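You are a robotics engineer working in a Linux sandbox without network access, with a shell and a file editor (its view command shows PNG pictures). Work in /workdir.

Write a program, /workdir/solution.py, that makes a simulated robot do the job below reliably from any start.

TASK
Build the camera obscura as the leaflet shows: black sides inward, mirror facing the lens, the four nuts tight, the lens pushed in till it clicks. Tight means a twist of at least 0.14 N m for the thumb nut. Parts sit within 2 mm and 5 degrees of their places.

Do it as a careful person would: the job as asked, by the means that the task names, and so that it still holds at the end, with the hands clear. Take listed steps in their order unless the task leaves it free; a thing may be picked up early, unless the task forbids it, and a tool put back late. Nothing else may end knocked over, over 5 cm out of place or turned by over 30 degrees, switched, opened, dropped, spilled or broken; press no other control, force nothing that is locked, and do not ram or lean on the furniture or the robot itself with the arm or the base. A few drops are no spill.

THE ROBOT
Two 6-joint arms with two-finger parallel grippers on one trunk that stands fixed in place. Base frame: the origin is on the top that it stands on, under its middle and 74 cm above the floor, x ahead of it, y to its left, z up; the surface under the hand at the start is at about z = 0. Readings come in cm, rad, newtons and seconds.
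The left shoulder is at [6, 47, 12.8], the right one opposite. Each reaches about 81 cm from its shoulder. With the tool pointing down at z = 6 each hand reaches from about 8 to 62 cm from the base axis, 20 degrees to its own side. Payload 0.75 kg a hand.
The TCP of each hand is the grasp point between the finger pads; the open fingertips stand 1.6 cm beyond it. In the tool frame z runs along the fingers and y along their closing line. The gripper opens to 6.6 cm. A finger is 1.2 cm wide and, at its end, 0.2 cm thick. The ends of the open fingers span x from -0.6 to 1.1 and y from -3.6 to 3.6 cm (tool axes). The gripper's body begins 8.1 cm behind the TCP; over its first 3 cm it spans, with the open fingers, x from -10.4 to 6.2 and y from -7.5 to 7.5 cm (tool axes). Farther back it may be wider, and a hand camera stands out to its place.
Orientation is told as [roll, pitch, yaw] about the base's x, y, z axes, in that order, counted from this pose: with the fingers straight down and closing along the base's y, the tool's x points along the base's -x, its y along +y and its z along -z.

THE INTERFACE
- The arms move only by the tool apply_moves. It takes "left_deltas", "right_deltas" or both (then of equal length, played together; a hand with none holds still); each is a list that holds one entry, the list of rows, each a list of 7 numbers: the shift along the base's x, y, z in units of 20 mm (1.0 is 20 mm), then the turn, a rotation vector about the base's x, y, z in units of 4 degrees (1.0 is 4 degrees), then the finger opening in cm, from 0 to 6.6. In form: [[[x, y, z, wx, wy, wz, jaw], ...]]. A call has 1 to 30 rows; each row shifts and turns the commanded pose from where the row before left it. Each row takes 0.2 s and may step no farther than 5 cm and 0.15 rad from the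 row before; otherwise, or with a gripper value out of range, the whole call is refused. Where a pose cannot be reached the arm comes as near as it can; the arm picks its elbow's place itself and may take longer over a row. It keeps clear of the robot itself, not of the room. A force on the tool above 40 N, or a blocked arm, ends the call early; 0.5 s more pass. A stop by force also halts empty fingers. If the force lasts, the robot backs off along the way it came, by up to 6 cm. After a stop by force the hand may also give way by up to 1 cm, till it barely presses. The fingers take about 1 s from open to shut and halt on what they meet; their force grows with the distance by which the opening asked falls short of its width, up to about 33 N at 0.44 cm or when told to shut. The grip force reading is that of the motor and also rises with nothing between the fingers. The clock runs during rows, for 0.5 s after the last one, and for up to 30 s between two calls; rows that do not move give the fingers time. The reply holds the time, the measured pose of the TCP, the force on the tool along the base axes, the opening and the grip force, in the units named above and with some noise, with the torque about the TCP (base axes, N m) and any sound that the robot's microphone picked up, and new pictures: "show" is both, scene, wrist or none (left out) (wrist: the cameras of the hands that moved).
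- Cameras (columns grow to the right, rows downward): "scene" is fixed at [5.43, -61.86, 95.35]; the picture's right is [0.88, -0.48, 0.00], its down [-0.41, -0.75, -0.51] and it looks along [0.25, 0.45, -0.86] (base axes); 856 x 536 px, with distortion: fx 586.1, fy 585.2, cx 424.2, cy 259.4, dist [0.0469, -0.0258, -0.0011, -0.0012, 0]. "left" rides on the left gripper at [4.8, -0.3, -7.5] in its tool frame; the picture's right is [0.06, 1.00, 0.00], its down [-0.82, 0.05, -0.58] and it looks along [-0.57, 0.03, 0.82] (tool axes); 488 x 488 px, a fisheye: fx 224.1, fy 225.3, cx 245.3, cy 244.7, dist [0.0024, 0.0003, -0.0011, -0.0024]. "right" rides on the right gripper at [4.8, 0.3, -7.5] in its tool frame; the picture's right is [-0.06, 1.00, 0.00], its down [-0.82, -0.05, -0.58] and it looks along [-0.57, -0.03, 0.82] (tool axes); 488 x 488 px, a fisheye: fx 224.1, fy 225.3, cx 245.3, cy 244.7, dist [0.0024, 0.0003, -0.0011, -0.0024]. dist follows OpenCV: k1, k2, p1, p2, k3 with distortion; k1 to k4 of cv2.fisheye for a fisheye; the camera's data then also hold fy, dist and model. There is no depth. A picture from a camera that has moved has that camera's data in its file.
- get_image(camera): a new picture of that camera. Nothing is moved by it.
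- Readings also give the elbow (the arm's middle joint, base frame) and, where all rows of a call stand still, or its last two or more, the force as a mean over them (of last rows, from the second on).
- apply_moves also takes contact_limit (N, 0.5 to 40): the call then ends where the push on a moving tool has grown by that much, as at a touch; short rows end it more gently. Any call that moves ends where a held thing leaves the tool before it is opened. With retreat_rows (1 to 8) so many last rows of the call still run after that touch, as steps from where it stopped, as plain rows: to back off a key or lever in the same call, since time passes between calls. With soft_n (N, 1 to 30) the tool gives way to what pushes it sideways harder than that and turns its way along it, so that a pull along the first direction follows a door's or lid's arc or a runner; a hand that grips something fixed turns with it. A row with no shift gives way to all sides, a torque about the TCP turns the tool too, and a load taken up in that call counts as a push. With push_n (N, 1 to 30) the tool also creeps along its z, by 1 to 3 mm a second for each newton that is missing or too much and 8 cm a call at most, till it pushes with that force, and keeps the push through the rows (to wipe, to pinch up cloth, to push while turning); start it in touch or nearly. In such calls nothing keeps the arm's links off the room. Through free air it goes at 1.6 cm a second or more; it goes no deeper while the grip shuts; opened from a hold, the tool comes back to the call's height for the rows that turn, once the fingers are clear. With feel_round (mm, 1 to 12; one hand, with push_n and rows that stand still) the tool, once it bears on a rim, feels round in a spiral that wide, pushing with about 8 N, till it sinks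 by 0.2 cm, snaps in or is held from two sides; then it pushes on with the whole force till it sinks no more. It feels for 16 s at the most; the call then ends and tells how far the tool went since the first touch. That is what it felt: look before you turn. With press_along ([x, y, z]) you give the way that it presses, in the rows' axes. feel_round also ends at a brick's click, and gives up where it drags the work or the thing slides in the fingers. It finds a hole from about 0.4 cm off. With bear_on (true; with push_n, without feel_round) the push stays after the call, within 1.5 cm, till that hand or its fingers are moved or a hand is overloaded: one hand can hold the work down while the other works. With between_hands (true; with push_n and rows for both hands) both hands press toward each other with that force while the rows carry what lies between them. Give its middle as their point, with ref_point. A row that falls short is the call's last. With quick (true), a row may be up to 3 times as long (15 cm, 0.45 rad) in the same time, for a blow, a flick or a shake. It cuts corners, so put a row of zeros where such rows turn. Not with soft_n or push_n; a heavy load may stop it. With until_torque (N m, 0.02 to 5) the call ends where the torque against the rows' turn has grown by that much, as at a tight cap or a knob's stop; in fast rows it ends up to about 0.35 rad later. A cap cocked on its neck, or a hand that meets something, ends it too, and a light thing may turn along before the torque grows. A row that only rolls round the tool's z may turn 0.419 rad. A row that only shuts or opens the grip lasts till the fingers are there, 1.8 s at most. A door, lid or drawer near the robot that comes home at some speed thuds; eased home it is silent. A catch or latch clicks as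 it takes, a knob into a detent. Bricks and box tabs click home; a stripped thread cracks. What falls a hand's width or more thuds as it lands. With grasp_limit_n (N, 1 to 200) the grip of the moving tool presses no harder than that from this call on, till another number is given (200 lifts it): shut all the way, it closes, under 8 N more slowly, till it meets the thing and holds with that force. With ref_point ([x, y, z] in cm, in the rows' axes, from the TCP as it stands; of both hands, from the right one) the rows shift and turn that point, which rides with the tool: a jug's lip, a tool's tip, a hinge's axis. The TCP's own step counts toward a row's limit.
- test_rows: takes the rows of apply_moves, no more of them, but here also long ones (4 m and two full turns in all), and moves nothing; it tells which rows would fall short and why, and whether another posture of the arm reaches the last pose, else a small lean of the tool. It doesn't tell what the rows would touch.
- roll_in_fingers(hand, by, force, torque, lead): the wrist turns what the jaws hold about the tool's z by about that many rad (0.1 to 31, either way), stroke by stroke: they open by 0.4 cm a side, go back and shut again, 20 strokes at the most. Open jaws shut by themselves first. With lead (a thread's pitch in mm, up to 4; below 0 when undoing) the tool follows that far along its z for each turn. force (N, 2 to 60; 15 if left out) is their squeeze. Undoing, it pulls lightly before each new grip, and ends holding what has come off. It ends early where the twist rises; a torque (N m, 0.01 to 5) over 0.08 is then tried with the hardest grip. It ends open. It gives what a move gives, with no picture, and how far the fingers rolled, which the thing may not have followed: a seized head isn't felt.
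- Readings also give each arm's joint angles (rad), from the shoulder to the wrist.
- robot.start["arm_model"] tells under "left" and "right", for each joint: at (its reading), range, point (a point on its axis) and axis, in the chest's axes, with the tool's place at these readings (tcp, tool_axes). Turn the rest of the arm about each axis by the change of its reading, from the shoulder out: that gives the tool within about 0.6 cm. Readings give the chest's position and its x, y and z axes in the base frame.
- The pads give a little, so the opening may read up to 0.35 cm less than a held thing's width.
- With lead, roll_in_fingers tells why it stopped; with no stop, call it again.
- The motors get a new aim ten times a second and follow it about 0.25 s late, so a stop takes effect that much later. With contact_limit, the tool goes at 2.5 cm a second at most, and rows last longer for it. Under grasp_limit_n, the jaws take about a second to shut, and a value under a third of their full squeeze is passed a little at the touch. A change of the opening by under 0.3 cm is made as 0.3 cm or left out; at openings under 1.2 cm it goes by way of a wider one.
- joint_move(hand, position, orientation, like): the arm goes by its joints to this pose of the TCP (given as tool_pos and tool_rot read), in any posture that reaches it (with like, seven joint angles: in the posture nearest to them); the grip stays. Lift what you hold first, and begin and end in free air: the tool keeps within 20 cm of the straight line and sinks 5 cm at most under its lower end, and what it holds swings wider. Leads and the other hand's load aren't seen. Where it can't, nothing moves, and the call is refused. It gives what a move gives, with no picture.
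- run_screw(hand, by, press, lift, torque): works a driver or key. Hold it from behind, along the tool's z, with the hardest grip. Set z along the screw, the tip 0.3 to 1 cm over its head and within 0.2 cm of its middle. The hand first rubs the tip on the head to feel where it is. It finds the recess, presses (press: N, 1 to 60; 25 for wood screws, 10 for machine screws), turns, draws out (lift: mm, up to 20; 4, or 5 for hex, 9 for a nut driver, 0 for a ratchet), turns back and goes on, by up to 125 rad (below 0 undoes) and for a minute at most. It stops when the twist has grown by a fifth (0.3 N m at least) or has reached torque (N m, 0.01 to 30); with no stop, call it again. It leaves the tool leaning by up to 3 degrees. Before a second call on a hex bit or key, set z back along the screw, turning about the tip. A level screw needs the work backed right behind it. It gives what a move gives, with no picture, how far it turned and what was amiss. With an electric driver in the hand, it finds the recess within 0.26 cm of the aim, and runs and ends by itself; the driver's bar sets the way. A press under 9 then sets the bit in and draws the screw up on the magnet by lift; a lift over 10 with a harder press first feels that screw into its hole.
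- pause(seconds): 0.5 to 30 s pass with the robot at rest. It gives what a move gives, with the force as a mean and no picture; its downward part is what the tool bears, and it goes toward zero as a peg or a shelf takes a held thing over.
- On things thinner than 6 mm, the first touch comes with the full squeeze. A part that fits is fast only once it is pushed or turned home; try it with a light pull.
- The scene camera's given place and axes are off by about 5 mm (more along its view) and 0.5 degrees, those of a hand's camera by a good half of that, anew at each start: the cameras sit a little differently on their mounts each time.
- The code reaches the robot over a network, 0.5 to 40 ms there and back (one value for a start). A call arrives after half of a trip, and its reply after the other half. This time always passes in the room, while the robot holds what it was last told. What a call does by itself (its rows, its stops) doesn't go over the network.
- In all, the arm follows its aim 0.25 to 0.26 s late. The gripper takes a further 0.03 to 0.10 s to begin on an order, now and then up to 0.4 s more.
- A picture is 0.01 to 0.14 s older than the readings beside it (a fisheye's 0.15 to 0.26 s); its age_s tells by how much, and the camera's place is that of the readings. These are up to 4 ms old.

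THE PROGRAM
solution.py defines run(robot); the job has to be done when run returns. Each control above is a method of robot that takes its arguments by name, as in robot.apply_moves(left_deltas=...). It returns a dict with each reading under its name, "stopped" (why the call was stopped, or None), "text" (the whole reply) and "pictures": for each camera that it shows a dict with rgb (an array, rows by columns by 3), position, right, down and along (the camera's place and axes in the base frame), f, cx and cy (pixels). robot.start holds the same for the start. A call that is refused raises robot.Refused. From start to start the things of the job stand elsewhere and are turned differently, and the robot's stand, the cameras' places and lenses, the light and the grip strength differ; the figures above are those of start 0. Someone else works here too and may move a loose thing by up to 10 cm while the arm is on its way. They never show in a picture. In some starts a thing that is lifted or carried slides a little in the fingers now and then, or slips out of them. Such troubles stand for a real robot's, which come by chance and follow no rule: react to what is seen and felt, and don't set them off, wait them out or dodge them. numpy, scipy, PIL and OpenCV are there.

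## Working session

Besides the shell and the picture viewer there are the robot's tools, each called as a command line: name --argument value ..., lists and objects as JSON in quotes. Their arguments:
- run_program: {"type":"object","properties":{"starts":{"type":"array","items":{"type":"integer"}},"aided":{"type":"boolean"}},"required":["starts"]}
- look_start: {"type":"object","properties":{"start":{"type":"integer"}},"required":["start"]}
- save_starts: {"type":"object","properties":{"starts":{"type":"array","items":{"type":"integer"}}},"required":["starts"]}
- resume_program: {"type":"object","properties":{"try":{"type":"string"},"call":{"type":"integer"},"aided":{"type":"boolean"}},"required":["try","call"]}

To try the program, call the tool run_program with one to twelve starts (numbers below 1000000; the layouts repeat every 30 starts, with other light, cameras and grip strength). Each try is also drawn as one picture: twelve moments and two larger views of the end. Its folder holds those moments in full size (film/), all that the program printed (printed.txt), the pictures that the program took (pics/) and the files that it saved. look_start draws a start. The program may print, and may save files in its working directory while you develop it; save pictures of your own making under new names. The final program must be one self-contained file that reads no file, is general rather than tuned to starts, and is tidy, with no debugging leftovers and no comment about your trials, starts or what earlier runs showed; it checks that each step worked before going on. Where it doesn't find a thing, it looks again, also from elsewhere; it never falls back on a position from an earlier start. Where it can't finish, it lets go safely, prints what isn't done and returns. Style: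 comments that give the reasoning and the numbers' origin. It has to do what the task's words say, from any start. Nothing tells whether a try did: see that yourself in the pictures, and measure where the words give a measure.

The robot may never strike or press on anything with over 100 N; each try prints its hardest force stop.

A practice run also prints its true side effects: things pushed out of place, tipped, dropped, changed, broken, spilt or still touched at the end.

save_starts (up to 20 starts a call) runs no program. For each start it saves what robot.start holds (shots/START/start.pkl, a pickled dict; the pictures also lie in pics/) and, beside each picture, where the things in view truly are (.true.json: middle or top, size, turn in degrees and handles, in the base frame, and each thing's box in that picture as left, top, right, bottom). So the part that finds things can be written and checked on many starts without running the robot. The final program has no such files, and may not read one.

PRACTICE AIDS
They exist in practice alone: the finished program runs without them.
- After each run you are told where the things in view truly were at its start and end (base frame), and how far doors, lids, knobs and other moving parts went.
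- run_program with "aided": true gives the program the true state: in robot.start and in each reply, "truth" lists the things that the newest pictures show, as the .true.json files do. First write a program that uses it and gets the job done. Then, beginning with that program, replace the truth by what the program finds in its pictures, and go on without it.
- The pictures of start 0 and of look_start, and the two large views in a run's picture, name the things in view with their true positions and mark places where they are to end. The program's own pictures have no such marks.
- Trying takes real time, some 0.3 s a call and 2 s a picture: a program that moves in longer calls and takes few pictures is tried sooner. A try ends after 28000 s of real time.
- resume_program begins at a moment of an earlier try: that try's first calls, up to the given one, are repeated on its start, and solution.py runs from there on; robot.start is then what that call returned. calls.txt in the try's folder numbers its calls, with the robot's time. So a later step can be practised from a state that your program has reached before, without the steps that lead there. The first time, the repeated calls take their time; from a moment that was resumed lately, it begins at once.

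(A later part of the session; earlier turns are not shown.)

```bash
cd /workdir; cat src/a_geo.py src/b_arm.py src/c_shapes.py
```

```text
import functools
import itertools

import cv2
import numpy as np
from scipy.spatial.transform import Rotation

# ---------------------------------------------------------------- frames (cm, rad)

EYE = np.eye(4)
DEG = np.pi / 180


def frame(place=(0, 0, 0), axes=EYE[:3, :3]):
    T = EYE.copy()
    T[:3, :3], T[:3, 3] = axes, place
    return T


def turn(vector):
    return cv2.Rodrigues(np.array(vector, float))[0]


def twist(six):
    """A shift and a rotation vector as a frame."""
    return frame(six[:3], turn(six[3:]))


def untwist(T):
    return np.r_[T[:3, 3], Rotation.from_matrix(T[:3, :3]).as_rotvec()]


def shift(x=0., y=0., z=0.):
    return frame((x, y, z))


def about(axis, angle):
    c, s, T = np.cos(angle), np.sin(angle), EYE.copy()
    i, j = (axis + 1) % 3, (axis + 2) % 3
    T[i, i], T[i, j], T[j, i], T[j, j] = c, -s, s, c
    return T


def flat(x, y, yaw, z=0.):
    return shift(x, y, z) @ about(2, yaw)


def yaw_of(T):
    return np.arctan2(T[1, 0], T[0, 0])


def inv(T):
    return frame(-T[:3, 3] @ T[:3, :3], T[:3, :3].T)


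def at(T, points):
    return np.asarray(points, float) @ T[:3, :3].T + T[:3, 3]


def norm(v):
    return np.sqrt(np.square(v).sum(-1))


def unit(v):
    return v / (norm(v)[..., None] + 1e-12)


def wrap(angle):
    return (angle + np.pi) % (2 * np.pi) - np.pi


def offset(A, B):
    """The shift and the turn, along the base's axes, that lead from frame A to frame B."""
    return np.r_[B[:3, 3] - A[:3, 3], untwist(B @ inv(A))[3:]]


def moved(T, six):
    return frame(T[:3, 3] + six[:3], turn(six[3:]) @ T[:3, :3])
from a_geo import *

# ---------------------------------------------------------------- arms

DOWN = about(1, np.pi)  # the tool's axes where its orientation reads zero
OPEN = 6.6
# Link lengths and joint ranges as in robot.start["arm_model"], without its locked third joint.
ELBOW_OUT, UPPER_ARM, FOREARM, HAND = 5.95, 30., 30., 19.98
LOW = np.array([-3.05, -1.81, .03, -3.05, -1.83, -3.05])
HIGH = np.array([3.05, 1.22, 3.10, 3.05, 2.19, 3.05])
PLAY = np.array([3, 10.3, 7.5, 2.5, 3, 3.5]) * 1e-3  # the joints' usual dead zones, either way; each arm learns its own
# The true tool differs from the read one by an offset of each joint, a sag of five joints per
# N m of weight, a shift and tilt of the shoulder, and a shift and turn of the tool. These are
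# the expected sizes of those 22 numbers; their values are measured anew with the cameras.
ERROR_SIZE = np.r_[np.array([1, 1.2, 1.5, 3, 3, 3, .1, .3, .8, .8, .8]) * DEG,
                   .6, .3, .6, .3 * DEG, .3 * DEG, .15, .1, .3, [.25 * DEG] * 3]


def links(q):
    """Frames of the upper arm, forearm and tool, seen from the shoulder."""
    upper = about(2, q[0]) @ about(1, q[1])
    fore = upper @ shift(ELBOW_OUT, 0, UPPER_ARM) @ about(1, q[2])
    wrist = fore @ shift(z=FOREARM) @ about(2, q[3]) @ about(1, q[4]) @ about(2, q[5])
    return upper, fore, wrist @ shift(z=HAND)


def joint_angles(T):
    """The elbow-up inverse of links(); None beyond reach."""
    wrist = T[:3, 3] - HAND * T[:3, 2]
    upper, kink = np.hypot(ELBOW_OUT, UPPER_ARM), np.arctan2(ELBOW_OUT, UPPER_ARM)
    cosine = (wrist @ wrist - upper ** 2 - FOREARM ** 2) / (2 * upper * FOREARM)
    if abs(cosine) >= 1:
        return None
    bend, waist = np.arccos(cosine), np.arctan2(wrist[1], wrist[0])
    pitch = (np.arctan2(np.hypot(*wrist[:2]), wrist[2]) - kink
             - np.arctan2(FOREARM * np.sin(bend), upper + FOREARM * cosine))
    M = (about(2, waist) @ about(1, pitch + bend + kink)).T @ T
    return np.array([waist, pitch, bend + kink, np.arctan2(M[1, 2], M[0, 2]),
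                     np.arccos(np.clip(M[2, 2], -1, 1)), np.arctan2(M[2, 1], -M[2, 0])])


def weight_torques(q):
    """About what the links' weight (some 0.8 kg each) twists the joints with, in N m."""
    upper, fore, tool = links(q)
    elbow, wrist = fore[:3, 3], at(fore, (0, 0, FOREARM))
    middles = np.array([.7 * elbow, (elbow + wrist) / 2, at(tool, (-1, 0, 8 - HAND))])
    hinges = [(0, 0 * elbow, upper[:3, 1]), (1, elbow, fore[:3, 1]), (2, wrist, fore[:3, 2]),
              (2, wrist, (fore @ about(2, q[3]))[:3, 1]), (2, wrist, tool[:3, 2])]
    levers = [((middles[first:] - point).sum(0), axis) for first, point, axis in hinges]
    return .08 * np.array([lever[0] * axis[1] - lever[1] * axis[0] for lever, axis in levers])


def droop(q):
    """How far below its motor's aim a joint hangs, friction aside."""
    return np.array([0, 4 + 2.8 * weight_torques(q)[0], 6.5, 0, 0, 0]) * 1e-3


class Arm:
    """One arm: its readings, what they truly mean, and where its motors are aimed."""

    def __init__(self, name, start):
        self.name, self.side = name, 1 if name == "left" else -1
        self.shoulder = np.add(start["chest position"], start["arm_model"][name]["point"][1])
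        self.error = np.zeros(len(ERROR_SIZE))
        self.note(start)
        self.aim, self.jaw, self.load = self.q, OPEN, None
        self.play, self.heading = PLAY.copy(), np.zeros(6)
        picture = start["pictures"][name]
        axes = np.stack([picture[key] for key in ("right", "down", "along")], 1)
        self.mount = twist(untwist(inv(self.as_read(self.q)) @ frame(picture["position"], axes)))

    def note(self, reply):
        axes = Rotation.from_euler("xyz", reply[self.name + "_tool_rot"]).as_matrix()
        q = joint_angles(frame(reply[self.name + "_tool_pos"] - self.shoulder, axes) @ DOWN)
        self.q, self.gap = self.q if q is None else q, reply[self.name + "_finger_gap"]

    def stick(self, q):
        """How far each motor's aim has to lead its joint before friction lets go; at the shoulder this grows with the load."""
        return self.play + np.array([0, 1.55e-3 * abs(weight_torques(q)[0]), 0, 0, 0, 0])

    def as_read(self, q):
        return shift(*self.shoulder) @ links(q)[2]

    def stand(self, error):
        return frame(self.shoulder + error[11:14], turn([*error[14:16], 0]))

    def pose(self, q=None, error=None):
        """Where the tool truly is at these readings."""
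        q, error = self.q if q is None else q, self.error if error is None else error
        bent = q + error[:6] + np.r_[0, error[6:11] * weight_torques(q)]
        return self.stand(error) @ links(bent)[2] @ twist(error[16:])

    def angles(self, T):
        """The readings at which the tool is truly at T; None beyond reach."""
        q = joint_angles(inv(self.stand(self.error)) @ T @ inv(twist(self.error[16:])))
        if q is None:
            return None
        q = q - self.error[:6]
        return q - np.r_[0, self.error[6:11] * weight_torques(q)]

    def rows(self, aims):
        """Rows for apply_moves that take the motors' aim through these joint angles."""
        poses = [self.as_read(q) for q in (self.aim, *aims)]
        return [[*(offset(a, b) / np.repeat([2, 4 * DEG], 3)).tolist(), self.jaw] for a, b in zip(poses, poses[1:])]
from b_arm import *

# ---------------------------------------------------------------- shapes

TABLE, WOOD, BRASS, BLACK, PALE, HOLE, ANY = range(7)
# Each stuff's usual colour as a share of the table's; ANY (the mirror, glass) may show anything.
TINT = np.array([[1, 1, 1], [.62, .42, .36], [.75, .6, .25], [.2, .21, .25], [.95, 1, 1.15], [.15, .1, .08], [0, 0, 0]])
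# A solid is drawn out along one axis; its outline is given in the two that follow (y, z for x).
ALONG = {"x": np.eye(3)[:, [1, 2, 0]], "y": np.eye(3)[:, [2, 0, 1]], "z": np.eye(3)}


def following(points):
    return np.roll(points, -1, 0)


class Prism:
    """A convex outline drawn out from low to high; face is (direction, stuff) for one odd face."""

    def __init__(self, outline, low, high, stuff, axis="z", face=None, top=None):
        axes, count = ALONG[axis], len(outline)
        below = np.c_[outline, np.full(count, low)] @ axes.T
        above = np.c_[top or outline, np.full(count, high)] @ axes.T
        sides = unit(np.cross(following(below) - below, above - below))
        sides *= np.sign(sides[0] @ (below[0] - below.mean(0)))
        self.normals = np.vstack([sides, -axes[:, 2], axes[:, 2]])
        self.levels = np.r_[(sides * below).sum(1), -low, high]
        self.stuff = np.full(count + 2, stuff)
        if face:
            self.stuff[np.argmax(self.normals @ face[0])] = face[1]
        self.lines = np.stack([np.vstack([below, above, below]), np.vstack([following(below), following(above), above])], 1)

    def hit(self, eye, rays):
        slope = self.normals @ rays.T
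        reach = (self.levels - self.normals @ eye)[:, None] / np.where(np.abs(slope) < 1e-9, 1e-9, slope)
        enter = np.where(slope < 0, reach, -np.inf)
        face, near = enter.argmax(0), enter.max(0)
        met = (near > 0) & (near < np.where(slope < 0, np.inf, reach).min(0))
        return np.where(met, near, np.inf), self.normals[face], self.stuff[face]

    def distance(self, points):
        return (self.normals @ points.T - self.levels[:, None]).max(0)

    def outline(self, eye):
        return self.lines


class Rod:
    """A cylinder."""

    def __init__(self, middle, radius, low, high, stuff, axis="z"):
        self.axes, self.middle, self.stuff = ALONG[axis], np.array([*middle, 0.]), stuff
        self.radius, self.low, self.high = radius, low, high
        angles = np.arange(24) * np.pi / 12
        rings = [self.point(angles, level) for level in (low, high)]
        self.lines = np.stack([np.vstack(rings), np.vstack([following(ring) for ring in rings])], 1)

    def point(self, angles, level):
        local = np.c_[self.radius * np.cos(angles), self.radius * np.sin(angles), np.full(len(angles), level)]
        return (local + self.middle) @ self.axes.T

    def hit(self, eye, rays):
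        eye, rays = eye @ self.axes - self.middle, rays @ self.axes
        a, b = np.square(rays[:, :2]).sum(1) + 1e-12, rays[:, :2] @ eye[:2]
        square = b * b - a * (eye[:2] @ eye[:2] - self.radius ** 2)
        root = np.sqrt(np.maximum(square, 0))
        ends = np.array([[self.low - eye[2]], [self.high - eye[2]]]) / np.where(np.abs(rays[:, 2]) < 1e-9, 1e-9, rays[:, 2])
        side, near = (-b - root) / a, np.maximum((-b - root) / a, ends.min(0))
        met = (square > 0) & (near > 0) & (near < np.minimum((root - b) / a, ends.max(0)))
        normals = np.where((side >= near)[:, None], (eye + near[:, None] * rays) * [1, 1, 0] / self.radius,
                           -np.sign(rays) * [0, 0, 1])
        return np.where(met, near, np.inf), normals @ self.axes.T, np.full(len(rays), self.stuff)

    def distance(self, points):
        points = points @ self.axes - self.middle
        return np.maximum(norm(points[:, :2]) - self.radius, np.maximum(self.low - points[:, 2], points[:, 2] - self.high))

    def outline(self, eye):
        x, y, _ = eye @ self.axes - self.middle
        if np.hypot(x, y) < 1.2 * self.radius:
            return self.lines
        grazing = np.arctan2(y, x) + np.array([1, -1]) * np.arccos(self.radius / np.hypot(x, y))
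        return np.vstack([self.lines, np.stack([self.point(grazing, self.low), self.point(grazing, self.high)], 1)])


def spread(lines, lengths, step):
    """Points along these lines, one for each step of the given lengths, and the lines' directions there."""
    ends = np.cumsum(lengths)
    places = np.arange(step / 2, ends[-1], step)
    which = np.searchsorted(ends, places)
    way = lines[which, 1] - lines[which, 0]
    return lines[which, 1] - way * ((ends[which] - places) / lengths[which])[:, None], unit(way)


class Shape:
    def __init__(self, *solids):
        self.solids = solids
        lines = np.vstack([solid.lines for solid in solids])
        self.low, self.high = lines.min((0, 1)), lines.max((0, 1))
        self.middle = (self.low + self.high) / 2
        self.radius = norm(lines - self.middle).max()
        self.skin = spread(lines, norm(lines[:, 1] - lines[:, 0]), max(.4, self.radius / 20))[0]

    def distance(self, points):
        """At most the points' distance from the shape; below zero inside it."""
        return np.min([solid.distance(points) for solid in self.solids], 0)


class Thing:
    pivot = EYE

    def __init__(self, shape, T, name=""):
        self.shape, self.T, self.name = shape, T, name

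    @property
    def middle(self):
        return at(self.T, self.shape.middle)

    @property
    def members(self):
        return [self]

    def put(self, T):
        self.T = T


class Group:
    """Things that move as one, in the frame of the first."""
    pivot = EYE

    def __init__(self, *members):
        self.members = list(members)

    @property
    def T(self):
        return self.members[0].T

    def put(self, T):
        change = twist(untwist(T @ inv(self.T)))
        for member in self.members:
            member.T = change @ member.T


def corners(x, y):
    x, y = [(-a, a) if np.isscalar(a) else a for a in (x, y)]
    return [(x[0], y[0]), (x[1], y[0]), (x[1], y[1]), (x[0], y[1])]


def box(x, y, z, stuff, **more):
    """x and y are spans, or half widths about zero."""
    return Prism(corners(x, y), *z, stuff, **more)


def fence(x, inner, outer, z, stuff):
    """Four walls round a square whose middle is at this x."""
    return [box((x - outer, x + outer), y, z, stuff) for y in ((-outer, -inner), (inner, outer))] + \
           [box((x + a, x + b), inner, z, stuff) for a, b in ((-outer, -inner), (inner, outer))]


def panel(half):
    return box(half, .2, (0, PANEL_HEIGHT), WOOD, face=((0, 1, 0), BLACK))


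# The kit's parts, measured in close pictures. Each has z = 0 at its underside. The base's -x is the lens end.
RODS = [(7.2, 4.3), (7.2, -4.3), (-7.2, -4.3), (-7.2, 4.3)]
FLOOR, POCKET, ROD_TOP, PANEL_HEIGHT, BORE, WINDOW, KNOB = 1.8, 1.4, 11., 7.6, 3.8, 2., -3.65
BASE = Shape(box(9.5, 6.4, (0, POCKET), WOOD), box(9.25, 6.15, (POCKET, FLOOR), WOOD), box(6, 4, (FLOOR, FLOOR + .01), BLACK),
             *fence(WINDOW, 2.77, 3.07, (FLOOR, 2.2), BRASS), *[Rod(place, .2, FLOOR, ROD_TOP, BRASS) for place in RODS])
MIRROR = Shape(Prism([(0, -2.7), (0, 2.7), (6.2, 2.7), (.9, -2.7)], -2.7, 2.7, BLACK, "y"),
               Prism([(1, -2.56), (6.02, 2.56), (6.08, 2.56), (1.06, -2.56)], -2.5, 2.5, ANY, "y"))
POST = Shape(*[box(x, y, (0, 8), WOOD) for x, y in (  # grooved on its +x and +y faces
    ((-1.1, .6), (-1.1, .6)), ((.6, 1.1), (-1.1, -.25)), ((-1.1, -.25), (.6, 1.1)), ((.6, 1.1), (.25, 1.1)), ((.25, .6), (.6, 1.1)))],
    Rod((0, 0), .3, -.005, 8.005, HOLE))
SIDE, END = Shape(panel(6.55)), Shape(panel(3.65))
BOARD = Shape(panel(3.65), Rod((BORE, 0), 1.8, -1.2, -.2, BRASS, "y"), Rod((BORE, 0), 1.53, -1.205, .205, ANY, "y"))
PLATE = Shape(*[box(x, y, (0, .8), WOOD) for x, y in (
    ((-8.3, -.6), 5.4), ((4.6, 8.3), 5.4), ((-.6, 4.6), (2.6, 5.4)), ((-.6, 4.6), (-5.4, -2.6)))],
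    *fence(WINDOW, 2.98, 3.23, (.8, 1.32), BRASS), Rod((KNOB, 0), .88, 1.4, 2.75, BRASS),
    *[Rod(place, .3, .75, .805, HOLE) for place in RODS])
NUT = Shape(Rod((0, 0), 1, 0, 1.2, BRASS), Rod((0, 0), .23, 1.1, 1.205, HOLE))
SCREEN = Shape(*fence(0, 2.5, 2.9, (0, 1.4), WOOD), box(2.5, 2.5, (0, .8), PALE))
HOOD = Shape(box((-3.6, -3.33), 3.6, (0, 5.5), BLACK), box((3.33, 3.6), 3.33, (0, 2.15), BLACK),
             *[Prism([(0, -3.33), (0, 3.6), (2, 3.6), (5.5, -1.3), (5.5, -3.33)], *y, BLACK, "y") for y in ((-3.6, -3.33), (3.33, 3.6))])
STAND = Shape(box(3, 3, (0, .75), WOOD), *[box(3, y, (.75, 1.8), WOOD) for y in ((.26, 1.16), (-1.16, -.26))])
# The lens alone has its origin on its axis, where the spigot begins.
LENS = Shape(Rod((0, 0), 1.85, -2.8, 0, BRASS, "x"), Rod((0, 0), 1.95, -3.5, -2.8, BRASS, "x"),
             Rod((0, 0), 1.45, 0, 1.18, BRASS, "x"), Rod((0, 0), 1.59, -3.505, -3.4, BLACK, "x"))
CRADLE = Shape(box((-3.8, .3), 2.8, (0, .6), WOOD), *[box((-3.8, .3), y, (.6, 1.62), WOOD) for y in ((2.04, 2.8), (-2.8, -2.04))])
# The leaflet is an A3 sheet on a wedge, with 1 cm to spare. It is told by its three rows of four brown drawings.
LEAFLET = Shape(Prism([(0, -1), (0, 15), (28, 15), (28, 13.5)], -22.2, 22.2, ANY, "y"))
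DRAWN_AT = (3.1, 10.7, 18.6)
DRAWINGS = Shape(*[box((.52 * z - .3, .52 * z + .3), (y - 2, y + 2), (z - 1, z + 1), WOOD) for z in DRAWN_AT for y in (-15.3, -5, 5, 15.6)])

# The robot, as far as it hides things or could touch them.
TIP = 1.7  # how far the fingers end beyond the TCP
RAIL = box((-4, 3), 8, (-11, -7.9), ANY)  # what the hand's own camera sees of the palm
RAIL_SHAPE = Shape(RAIL)
PALM = Shape(box((-10.4, 6.2), 7.5, (-12, -8.1), ANY), box((3.6, 6), 1.6, (-8.1, -7), ANY), box((-8, 5), 5, (-24, -12), ANY))
LINKS = Shape(box((-3.5, 4), 5.5, (-4, UPPER_ARM + 4), ANY)), Shape(box(4, 4.5, (-4, FOREARM + 3), ANY))
ARM_FOOT = Shape(Rod((0, 0), 11.3, 0, 2, ANY), Rod((0, 0), 7.5, 2, 16, ANY), box((-17, 0), 5, (0, 8), ANY))
MAST = Shape(Rod((0, 0), 4.9, 0, 4.5, ANY), Rod((0, 0), 4.2, 4.5, 6.5, ANY), Rod((0, 0), 3.1, 6.5, 12.5, ANY))
POLE = Shape(Prism(corners((-2, 1.5), 1.7), 10, 60, ANY, top=corners((-19, -15.5), 1.7)))  # leans back from the mast


def fingers(gap):
    """The two tapered blades, and the thicker roots behind them."""
    blades, roots = [], []
    for side in (1, -1):
        def section(x, y):
            return corners(x, side * (gap / 2 + np.array(y)))
        blades.append(Prism(section((-2.36, 1.94), (.585, 2.73)), -4.3, TIP, BLACK, top=section((-.23, .76), (0, .18))))
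        roots.append(Prism(section((-2.5, 3.45), (.2, 2.9)), -8.2, -4.3, ANY, top=section((-2.5, 3.3), (.2, 2.8))))
    return blades, roots


@functools.cache
def finger_shape(gap):
    return Shape(*sum(fingers(gap), []))


def hand_parts(tool, gap):
    return [Thing(finger_shape(round(gap, 1)), tool, "fingers"), Thing(PALM, tool, "palm")]


def arm_parts(arm, q):
    return [Thing(shape, shift(*arm.shoulder) @ T, "arm") for shape, T in zip(LINKS, links(q))]


def clearance(movers, obstacles, far=4.):
    """About the least distance between two sets of things, as far as it is under far."""
    for mover, obstacle in itertools.product(movers, obstacles):
        if norm(mover.middle - obstacle.middle) < mover.shape.radius + obstacle.shape.radius + far:
            for a, b in ((mover, obstacle), (obstacle, mover)):
                points = at(inv(a.T) @ b.T, b.shape.skin)
                near = points[((points > a.shape.low - far) & (points < a.shape.high + far)).all(1)]
                if len(near):
                    far = min(far, a.shape.distance(near).min())
    return far


def lowest(thing):
    return at(thing.T, thing.shape.skin)[:, 2].min()
```

```bash
cd /workdir; cat src/d_vision.py src/e_find.py
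```

```text
from c_shapes import *

# ---------------------------------------------------------------- pictures


def cast(things, eye, rays):
    """What each ray meets first: its distance, the normal and stuff there, and which thing (-1: the table)."""
    depth, normals = np.full(len(rays), np.inf), np.tile([0, 0, 1.], (len(rays), 1))
    stuff, which = np.full(len(rays), TABLE), np.full(len(rays), -1)
    for number, thing in enumerate(things):
        way = thing.middle - eye
        slack = way @ way - thing.shape.radius ** 2
        some = np.nonzero(rays @ way > np.sqrt(slack))[0] if slack > 0 else np.arange(len(rays))
        if len(some):
            axes = thing.T[:3, :3]
            local_eye, local_rays = (eye - thing.T[:3, 3]) @ axes, rays[some] @ axes
            for solid in thing.shape.solids:
                distance, normal, kind = solid.hit(local_eye, local_rays)
                nearer = distance < depth[some]
                met = some[nearer]
                depth[met], normals[met], stuff[met], which[met] = distance[nearer], normal[nearer] @ axes.T, kind[nearer], number
    return depth, normals, stuff, which


class View:
    """A hand camera's picture, placed by the arm's readings."""
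    RIM = 240  # the fisheye's circle, in pixels

    def __init__(self, arm, picture, robot=()):
        self.arm, self.q, self.gap, self.slack, self.robot = arm, arm.q, arm.gap, np.zeros(6), robot
        self.focal, self.centre = np.array([picture["f"], picture["fy"]]), np.array([picture["cx"], picture["cy"]])
        self.bend, self.rgb = np.r_[picture["dist"][::-1], 1], picture["rgb"]
        # The table is the brightest large thing in sight; all colours are taken relative to it.
        some = self.rgb[:260:4, ::4].reshape(-1, 3).astype(np.float32)
        self.white = np.median(some[some.sum(1) >= np.percentile(some.sum(1), 70)], 0)
        self.fingers = Shape(*sum(fingers(self.gap), []), RAIL)
        self.place()

    def place(self):
        self.tool = self.arm.pose(self.q)
        self.T = self.tool @ self.arm.mount @ twist(self.slack)
        self.eye, self.hand = self.T[:3, 3], Thing(self.fingers, self.T @ inv(self.arm.mount))

    def pixels(self, points):
        """Of points in the camera's own axes."""
        radius = np.hypot(points[..., 0], points[..., 1]) + 1e-9
        angle = np.arctan2(radius, points[..., 2])
        return points[..., :2] * (angle * np.polyval(self.bend, np.minimum(angle ** 2, 2)) / radius)[..., None] * self.focal + self.centre

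    def project(self, points):
        return self.pixels(at(inv(self.T), points))

    def rays(self, pixels):
        plain = (pixels - self.centre) / self.focal
        angle = radius = norm(plain) + 1e-9
        for _ in range(2):
            angle = radius / np.polyval(self.bend, np.minimum(angle ** 2, 2))
        return np.c_[plain * (np.sin(angle) / radius)[:, None], np.cos(angle)] @ self.T[:3, :3].T

    def shows(self, pixels):
        return norm(pixels - 243.5) < self.RIM

    def edges(self, thing, others, step=3.):
        """Points on the thing's visible edges, with the change of colour expected across each."""
        to_camera = inv(self.T) @ thing.T
        middle = at(to_camera, thing.shape.middle)
        if np.arccos(middle[2] / norm(middle)) - thing.shape.radius / norm(middle) > 1.1:
            return None
        eye = at(inv(thing.T), self.eye)
        lines = np.vstack([solid.outline(eye) for solid in thing.shape.solids])
        ends = self.pixels(at(to_camera, lines))
        points, ways = spread(lines, norm(ends[:, 1] - ends[:, 0]), step)
        pixels = self.pixels(at(to_camera, points))
        points, ways, pixels = [a[self.shows(pixels)] for a in (points, ways, pixels)]
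        if len(points) < 8:
            return None
        across = unit(self.pixels(at(to_camera, points + .01 * ways)) - pixels)[:, ::-1] * [-1, 1]
        # Rays half a pixel to either side of each point tell what lies there, a third whether it is hidden.
        sight = at(thing.T, points) - self.eye
        rays = np.vstack([self.rays(pixels - across / 2), self.rays(pixels + across / 2), unit(sight)])
        scene = [thing, *[other for other in others if other is not thing], self.hand, *self.robot]
        depth, normals, stuff, which = [a.reshape(3, len(points), *a.shape[1:]) for a in cast(scene, self.eye, rays)]
        met = np.minimum(depth, 1e3)[..., None] * rays.reshape(3, -1, 3)
        crease = ((normals[0] * normals[1]).sum(1) < .8) | (np.abs(((met[0] - met[1]) * normals[0]).sum(1)) > .1)
        seen = (depth[2] > norm(sight) - .05) & (which[:2] == 0).any(0) & (crease | (stuff[0] != stuff[1]))
        seen &= ~((which[:2] > 0) & (depth[:2] < norm(sight) - 1)).any(0)
        colour = TINT[stuff] * (.75 + .25 * normals[..., 2:])
        change = (colour[1] - colour[0]) * (stuff[:2] != ANY).all(0)[:, None]
        return Edges(self, thing, points[seen], across[seen], change[seen]) if seen.sum() >= 8 else None


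class Edges:
    """Points on a thing's edges in one view, and where the picture really has them."""

    def __init__(self, view, thing, points, across, change):
        self.view, self.thing, self.points, self.across, self.change = view, thing, points, across, change
        self.strong = norm(change) > .2

    def in_camera(self):
        return at(inv(self.view.T) @ self.thing.T, self.points)

    def match(self, reach):
        """Looks across each edge, so many pixels far, for the expected change of colour."""
        pixels, steps = self.view.pixels(self.in_camera()), np.arange(-reach - 1.5, reach + 1.51, .5)
        line = pixels[:, None] + steps[:, None] * self.across[:, None]
        strip = (line[:, None] + np.array([-1, 0, 1])[:, None, None] * (self.across[:, ::-1] * [1, -1])[:, None, None])
        colours = cv2.remap(self.view.rgb, strip.reshape(len(line), -1, 2).astype(np.float32), None, cv2.INTER_LINEAR)
        colours = colours.reshape(len(line), 3, -1, 3).mean(1) / self.view.white
        slope, steps = colours[:, 3:] - colours[:, :-3], (steps[3:] + steps[:-3]) / 2
        answer = np.where(self.strong[:, None], (slope * unit(self.change)[:, None]).sum(2), norm(slope))
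        inner, half = answer[:, 1:-1], np.maximum(.35 * norm(self.change), .08)
        peaks = (inner >= answer[:, :-2]) & (inner > answer[:, 2:]) & (inner > .03)
        belief = np.where(peaks, inner / (np.abs(inner) + half[:, None]), 0)
        best, rows = (belief * np.exp(-.72 * (steps[1:-1] / reach) ** 2)).argmax(1), np.arange(len(line))
        a, b, c = [answer[rows, best + k] for k in range(3)]
        self.goal = (pixels * self.across).sum(1) + steps[best + 1] + .25 * (a - c) / np.minimum(a - 2 * b + c, -1e-6)
        self.belief = belief[rows, best]
        self.weight = self.belief * np.where(self.strong, 1, .4)

    def misses(self):
        return self.goal - (self.view.pixels(self.in_camera()) * self.across).sum(1)

    def equations(self, scale):
        """Normal equations for a shift and turn of the camera; points far off count little."""
        points = self.in_camera()
        level = (self.view.pixels(points + 1e-4 * np.r_[np.zeros((1, 3)), np.eye(3)][:, None]) * self.across).sum(2)
        slope, miss = (level[1:] - level[0]).T / 1e-4, self.goal - level[0]
        J = -np.c_[slope, np.cross(points, slope)]
        weighted = J.T * (self.weight / (1 + (miss / scale) ** 2))
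        return weighted @ J, weighted @ miss

    def agreement(self):
        """For each point, from 0 to 1: how clearly the picture has an edge just there."""
        return np.minimum(self.belief / .45, 1) * np.exp(-.5 * (self.misses() / .8) ** 2)


def carried(T):
    """Takes a shift and turn in frame T's axes to the axes that T is given in."""
    axes = T[:3, :3]
    return np.block([[axes, np.cross(T[:3, 3], axes.T).T], [np.zeros((3, 3)), axes]])


# How far one picture's camera may lie from where the calibrated arm puts it (cm, rad).
CAMERA_SLACK = np.repeat([.06, .15 * DEG], 3)


def adjust(views, loose, others, reaches, calibrate=False, shaky={}):
    """Moves things till their edges lie on the pictures' edges, searching ever less far.

    loose maps each thing to how far it may shift and turn along the axes of its pivot, shaky does the same for
    cameras. With calibrate, the arms' errors are found too. Gives the edges as last matched.
    """
    arms = list(dict.fromkeys(view.arm for view in views)) if calibrate else []
    shaky = dict.fromkeys(views, CAMERA_SLACK) if calibrate else shaky
    sizes = {**loose, **dict.fromkeys(arms, ERROR_SIZE), **shaky}
    ends = np.cumsum([len(size) for size in sizes.values()])
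    index = {key: np.arange(end - len(sizes[key]), end) for key, end in zip(sizes, ends)}
    stiffness, guess = 1 / np.square(np.concatenate(list(sizes.values()))), {thing: thing.T for thing in loose}
    owner = {member: thing for thing in loose for member in thing.members}
    x = np.concatenate([np.zeros(6 * len(loose)), *[arm.error for arm in arms], *[view.slack for view in shaky]])
    for number, reach in enumerate(reaches):
        if number % 2 == 0:
            found = [view.edges(member, [*owner, *others]) for view in views for member in owner]
            found = [edges for edges in found if edges]
            levers = {view: np.array([untwist(inv(view.tool @ view.arm.mount) @ view.arm.pose(view.q, view.arm.error + nudge)
                                              @ view.arm.mount) for nudge in 1e-5 * np.eye(len(ERROR_SIZE))]).T / 1e-5
                      for view in views if calibrate}
        for edges in found:
            edges.match(reach)
        for scale in np.maximum(reach * np.array([.6, .3, .15]), .5):
            H, g = np.diag(stiffness), -stiffness * x
            for edges in found:
                view, thing, (A, b) = edges.view, owner[edges.thing], edges.equations(scale)
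                M, where = -carried(inv(view.T) @ thing.T @ thing.pivot), index[thing]
                if calibrate:
                    M, where = np.c_[M, levers[view]], np.r_[where, index[view.arm]]
                if view in shaky:
                    M, where = np.c_[M, np.eye(6)], np.r_[where, index[view]]
                H[np.ix_(where, where)] += M.T @ A @ M
                g[where] += M.T @ b
            x = x + np.linalg.solve(H, g)
            for thing in loose:
                thing.put(guess[thing] @ thing.pivot @ twist(x[index[thing]]) @ inv(thing.pivot))
            for arm in arms:
                arm.error = x[index[arm]]
            for view in shaky:
                view.slack = x[index[view]]
                view.place()
    return found


def agreement(found):
    """The share of the clear edges that the pictures confirm."""
    marks = np.concatenate([[0], *[edges.agreement()[edges.strong] for edges in found]])
    return marks.sum() / (len(marks) + 4)


def centre_camera(arm, views):
    """The camera sits a few millimetres off its given place; the fingers in its pictures tell by how much."""
    corrections = []
    for view in views:
        blades = fingers(view.gap)[0]
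        for blade in blades:
            blade.lines = blade.lines[[4, 5, 8, 10]]  # the tip's and the two long edges that are sharp
        model, view.hand = Thing(Shape(*blades), view.tool), Thing(Shape(RAIL), view.tool)
        fit = agreement(adjust([view], {model: np.repeat([.3, .003], 3)}, [], (14, 10, 6, 4, 2, 1.5)))
        corrections.append((fit, untwist(inv(model.T) @ view.tool)))
    best = sorted(corrections, key=lambda pair: -pair[0])[:5]
    arm.mount = twist(np.median([six for _, six in best], 0)) @ arm.mount
    for view in views:
        view.place()
from d_vision import *

# ---------------------------------------------------------------- finding things

CELL = .5  # the search grid, cm
COARSE = np.stack(np.meshgrid(*[np.arange(1., 488, 3)] * 2), -1).reshape(-1, 2)  # every third pixel
EDGE = ANY + 1
# How well what is seen (columns: table, wood, brass, black, pale, an edge) suits what is expected (rows).
SUITS = np.array([[1, 0, 0, 0, .6, 0], [0, 1, .5, .5, 0, 0], [0, .4, 1, .2, 0, 0], [0, .3, .1, 1, 0, 0], [.4, 0, 0, 0, 1, 0],
                  [0, 1, .5, 1, 0, 0], [.7, .6, .8, .7, .8, 0], [0, 0, 0, 0, 0, 1]], np.float32)
ON_TABLE = np.array([3, 3, .03, .002, .002, .5])  # how far a thing on the table may shift and turn in a fit
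IN_STAND = np.array([3, 3, .05, .03, .004, .5])  # a panel can lean in its slot


def ramp(value, low, high):
    return np.clip((value - low) / (high - low), 0, 1)


def stuff_seen(view):
    """For each pixel, how much it looks like table, wood, brass, black, pale glass and an edge."""
    def hues(colour):
        return np.log(colour[..., 0] / colour[..., 1]), np.log(colour[..., 1] / colour[..., 2]), colour[..., 1]

    colour = (cv2.GaussianBlur(view.rgb.astype(np.float32), (0, 0), .6) + 4) / (view.white + 4)
    # The lamps differ in colour, so the table's own tint is followed across the picture.
    red, yellow, light = hues(colour[::8, ::8])
    plain = ((np.abs(red) < .1) & (np.abs(yellow) < .2) & (light > .6)).astype(np.float32)
    tint = (cv2.GaussianBlur(colour[::8, ::8] * plain[..., None], (0, 0), 6) + .01) / (cv2.GaussianBlur(plain, (0, 0), 6) + .01)[..., None]
    red, yellow, light = hues(colour / cv2.resize(tint, colour.shape[:2]))
    brass = ramp(yellow - red, .08, .25) * ramp(yellow, .15, .3)
    wood = ramp(red, .08, .18) * (1 - brass)
    black = ramp(light, .48, .33) * (1 - brass - wood)
    pale = ramp(yellow, -.04, -.1) * ramp(light, .7, .85) * (1 - brass - wood)
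    edge = ramp(cv2.morphologyEx(np.log(light), cv2.MORPH_GRADIENT, np.ones((5, 5))), .12, .4)
    return np.stack([1 - wood - brass - black - pale, wood, brass, black, pale, edge], -1)


def apart(a, b):
    return norm(a.middle - b.middle) > (5 if a.name == b.name == "stand" else 1.5) and clearance([a], [b], 0) > -.3


class Search:
    """Finds things in a few views. What is found, or known beforehand, is left out of later searches."""

    def __init__(self, views, known):
        self.views, self.known = views, []
        self.stuff = {view: (stuff_seen(view) * 255).astype(np.uint8) for view in views}
        self.rays = {view: view.rays(COARSE).astype(np.float32) for view in views}
        self.unexplained = {view: view.shows(COARSE) for view in views}
        for view in views:
            self.hide(view, [view.hand, *view.robot])
        self.add(*known)

    def hide(self, view, things):
        covered = (cast(things, view.eye, self.rays[view])[3] >= 0).reshape(163, 163).astype(np.uint8)
        self.unexplained[view] &= cv2.dilate(covered, np.ones((3, 3))).ravel() == 0

    def add(self, *things):
        self.known += things
        for view in self.views:
            self.hide(view, things)

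    def layer(self, xs, ys, z):
        """For each stuff, how well the points at this height suit it, over all views that see them."""
        points = np.stack(np.broadcast_arrays(xs[None], ys[:, None], z), -1).astype(np.float32)
        total = np.tile(np.float32([.12, .03, .03, .03, .03, .03]), (*points.shape[:2], 1))
        for view in self.views:
            near = (30 / norm(points - view.eye)) ** 2
            some = near > .25
            pixels = np.clip(view.project(points[some]) + .5, 0, 487).astype(int)
            weight = near[some] * self.unexplained[view][pixels[:, 1] // 3 * 163 + pixels[:, 0] // 3] / 255
            total[some] += self.stuff[view][pixels[:, 1], pixels[:, 0]] * weight[:, None]
        return (total / total[..., :5].sum(2, keepdims=True)) @ SUITS.T

    def guesses(self, kind, middle, half, count):
        """The likeliest frames for a thing of this kind in that rectangle, from slices through its shape."""
        pad = kind.pad
        xs, ys = [np.arange(-int(h / CELL) - pad, int(h / CELL) + pad + 1) * CELL + m for m, h in zip(middle, half)]
        score = np.zeros((len(kind.yaws), len(ys), len(xs)), np.float32)
        for z, stencils in kind.stencils.items():
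            suits = cv2.split(self.layer(xs, ys, z + kind.rest[2, 3]))
            for number, stuff, stencil in stencils:
                score[number] += cv2.filter2D(suits[stuff], -1, stencil)
        score, found = score[:, pad:-pad, pad:-pad], []
        for _ in range(count):
            k, j, i = np.unravel_index(score.argmax(), score.shape)
            found.append((score[k, j, i], flat(xs[pad + i], ys[pad + j], kind.yaws[k]) @ kind.rest))
            score[np.abs(wrap(kind.yaws - kind.yaws[k])) < .4, max(j - 4, 0):j + 5, max(i - 4, 0):i + 5] = 0
        return found

    def cover(self, thing, view):
        """Over the unexplained pixels that the thing would cover: their number, how they suit it, and how the table."""
        _, _, stuff, which = cast([thing], view.eye, self.rays[view])
        some = (which == 0) & self.unexplained[view]
        x, y = COARSE[some].astype(int).T
        seen = self.stuff[view][y, x] / 255
        return np.array([some.sum(), (seen * SUITS[stuff[some]]).sum(), seen[:, TABLE].sum()])

    def judge(self, part):
        """Fits a guess to the edges in its best views. Gives how well it then suits them (0 to 1), and how much it explains."""
        covers = {view: self.cover(part, view)[0] for view in self.views if norm(part.middle - view.eye) < 55}
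        views = [view for view in sorted(covers, key=covers.get)[-6:] if covers[view] > 8]
        edges = adjust(views, {part: part.kind.play}, self.known + part.support(), (6, 4, 2.5, 1.5))
        count, suited, bare = sum([self.cover(part, view) for view in views], np.array([1, 0, 0]))
        part.marks = agreement(edges), suited / count  # dev
        return (2 * agreement(edges) + suited / count) / 3, suited - bare

    def find(self, kinds, middle, half):
        """One part for each entry of kinds, as far as they show. Kinds that look alike compete for what is seen."""
        judged, found, wanted = [], [], list(kinds)
        for kind in dict.fromkeys(kinds):
            for score, T in self.guesses(kind, middle, half, kind.tries * kinds.count(kind) + 2):
                parts = [Part(kind, T @ about(2, turned)) for turned in kind.turns if score > .45]
                judged += [(*self.judge(part), part) for part in parts]
                for part in parts: part.score = score  # dev
        for mark, _, part in sorted(judged, key=lambda entry: -entry[0] * (entry[1] if len(set(kinds)) > 1 else 1)):
            whole = [part, *part.support()]
            if mark > .55 and part.kind in wanted and all(apart(thing, other) for thing in whole for other in self.known):
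                found.append(part)
                wanted.remove(part.kind)
                self.add(*whole)
        self.judged = judged  # dev
        return found

    def riddles(self, count, fixed):
        """The places on the table that look least like bare table, though nothing known is there."""
        xs, ys = [np.arange(m - h, m + h, CELL) for m, h in zip(TABLE_MIDDLE, TABLE_HALF)]
        points = np.stack(np.broadcast_arrays(xs[None], ys[:, None], .7), -1)
        odd = 1 - self.layer(xs, ys, .7)[..., TABLE]
        for thing in self.known + fixed:
            odd[thing.shape.distance(at(inv(thing.T), points.reshape(-1, 3))).reshape(odd.shape) < 1.5] = 0
        odd, found = cv2.GaussianBlur(odd, (0, 0), 1.5), []
        for _ in range(count):
            found.append(points[np.unravel_index(odd.argmax(), odd.shape)] + [0, 0, 2])
            odd[norm(points[..., :2] - found[-1][:2]) < 9] = 0
        return found


class Part(Thing):
    def __init__(self, kind, T):
        super().__init__(kind.shape, T, kind.name)
        self.kind = kind

    def support(self):
        """The stand or cradle that it comes in."""
        return [Thing(self.kind.stand, flat(*self.T[:2, 3], yaw_of(self.T)), "stand")] if self.kind.stand else []


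class Kind:
    """A kind of part: its shape, the heights at which slices tell it best, and the turn after which these look the same.

    turns are those that only its edges or faces tell apart; height is where it rests in its stand.
    """

    def __init__(self, name, shape, slices, period=360, turns=(0,), count=1, stand=None, height=0, play=ON_TABLE, tries=4, edges=False):
        self.name, self.shape, self.slices, self.turns, self.count = name, shape, slices, np.multiply(turns, DEG), count
        self.stand, self.rest, self.play, self.tries, self.edges = stand, shift(z=height), play, tries, edges
        self.yaws = np.arange(0, period, min(30, 5 * max(1, round(12 / shape.radius)))) * DEG
        self.pad = int((norm(np.maximum(-shape.low, shape.high)[:2]) + 2) / CELL)

    def stencils(self):
        """For each slice, turn and stuff: where that stuff belongs. The part, its upper edges and the table round it count alike."""
        grid = np.stack(np.meshgrid(*[np.arange(-self.pad, self.pad + 1) * CELL] * 2), -1).reshape(-1, 2)
        wires = self.shape.skin[self.shape.distance(self.shape.skin + [0, 0, .1]) > .03]
        stencils = {z: [] for z in self.slices}
        for number, yaw in enumerate(self.yaws):
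            masks = []
            for z in self.slices:
                points = at(about(2, -yaw), np.c_[grid, np.full(len(grid), z)])
                distance, stuff = np.full(len(grid), np.inf), np.full(len(grid), -1)
                for solid in self.shape.solids:
                    gap = solid.distance(points)
                    distance, stuff = np.minimum(distance, gap), np.where(gap < .1, np.ravel(solid.stuff)[0], stuff)
                stuff[(distance > .6) & (distance < 1.7)] = TABLE
                if self.edges:
                    stuff[norm(points[:, None] - wires).min(1) < .36] = EDGE
                masks += [(z, one, stuff == one) for one in np.unique(stuff[stuff >= 0])]
            groups = [one if one in (TABLE, EDGE) else WOOD for _, one, _ in masks]
            for (z, one, mask), group in zip(masks, groups):
                total = len(set(groups)) * sum(other.sum() for (_, _, other), its in zip(masks, groups) if its == group)
                stencils[z].append((number, one, (mask / total).reshape(2 * self.pad + 1, -1).astype(np.float32)))
        return stencils


PANELS = dict(period=180, turns=(0, 180), stand=STAND, height=.8, play=IN_STAND, tries=3, edges=True)
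KINDS = {kind.name: kind for kind in (
    Kind("base", BASE, (FLOOR,)),
    Kind("top plate", PLATE, (.75,), period=180, turns=(0, 180), tries=2),
    Kind("side panel", SIDE, (6.5, 7.55), count=2, **PANELS),
    Kind("lens board", BOARD, (6.5, 7.55), **PANELS),
    Kind("end panel", END, (6.5, 7.55), **PANELS),
    Kind("hood", HOOD, (1.8, 4.8)),
    Kind("mirror block", MIRROR, (.85, 2.6, 4.4, 6.1), tries=6, edges=True),
    Kind("lens", LENS, (0, 1), stand=CRADLE, height=2.55, play=np.array([3, 3, .05, .001, .005, .5]), tries=8),
    Kind("screen", SCREEN, (.75,), period=90),
    Kind("post", POST, (2, 7.5), period=90, count=4),
    Kind("nut", NUT, (.8,), period=1, count=4, tries=2))}
PRINT = Kind("leaflet", DRAWINGS, DRAWN_AT)
PRINT.yaws = np.arange(-20, 21, 2) * DEG  # it faces the robot
# Large, clear things are sought first; each line's kinds are sought together.
FAMILIES = [["top plate"], ["hood"], ["lens"], ["post"], ["side panel", "lens board", "end panel"], ["screen"], ["mirror block"], ["nut"]]
TABLE_MIDDLE, TABLE_HALF = (32, 0), (39.5, 70)


def sight_base(view):
    """The base as this one picture shows it, in the camera's own axes, however wrongly that is placed; or None."""
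    kind = KINDS["base"]
    # Within about 40 degrees of straight down, the camera's unknown tilt hardly changes how the base looks.
    score, T = Search([view], []).guesses(kind, view.eye[:2], (26, 26), 1)[0]
    fits = []
    for half_turn in (EYE, about(2, np.pi)) if score > .66 else ():
        base = Part(kind, T @ half_turn)
        edges = adjust([view], {base: np.array([2, 2, 2, .08, .08, .1])}, [], (12, 9, 6, 4, 2.5, 1.5))
        if edges and edges[0].strong.sum() > 200 and agreement(edges) > .55:
            fits.append((agreement(edges), inv(view.T) @ base.T))
    return max(fits, key=lambda fit: fit[0], default=(0, None))[1]


def calibrate(views, sightings):
    """Finds the arms' errors that make all sightings of the base agree, and gives the base."""
    def alike(A, B):
        return norm(offset(A, B)[:3]) < 7 and norm(offset(A, B)[3:]) < 15 * DEG

    frames = [view.T @ T for view, T in sightings.items()]
    usual = max(frames, key=lambda A: sum(alike(A, B) for B in frames))
    base = Part(KINDS["base"], flat(*usual[:2, 3], yaw_of(usual)))
    good = [view for view, T in zip(sightings, frames) if alike(T, usual)]
    for view in good:  # each camera starts where it sees the base rightly; the fit shares that out among the joints
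        view.slack = untwist(twist(view.slack) @ inv(view.T) @ base.T @ inv(sightings[view]))
        view.place()
    adjust(good, {base: ON_TABLE}, [], (6, 4, 3, 2, 1.5), calibrate=True)
    for view in views:
        view.place()
    return base
```

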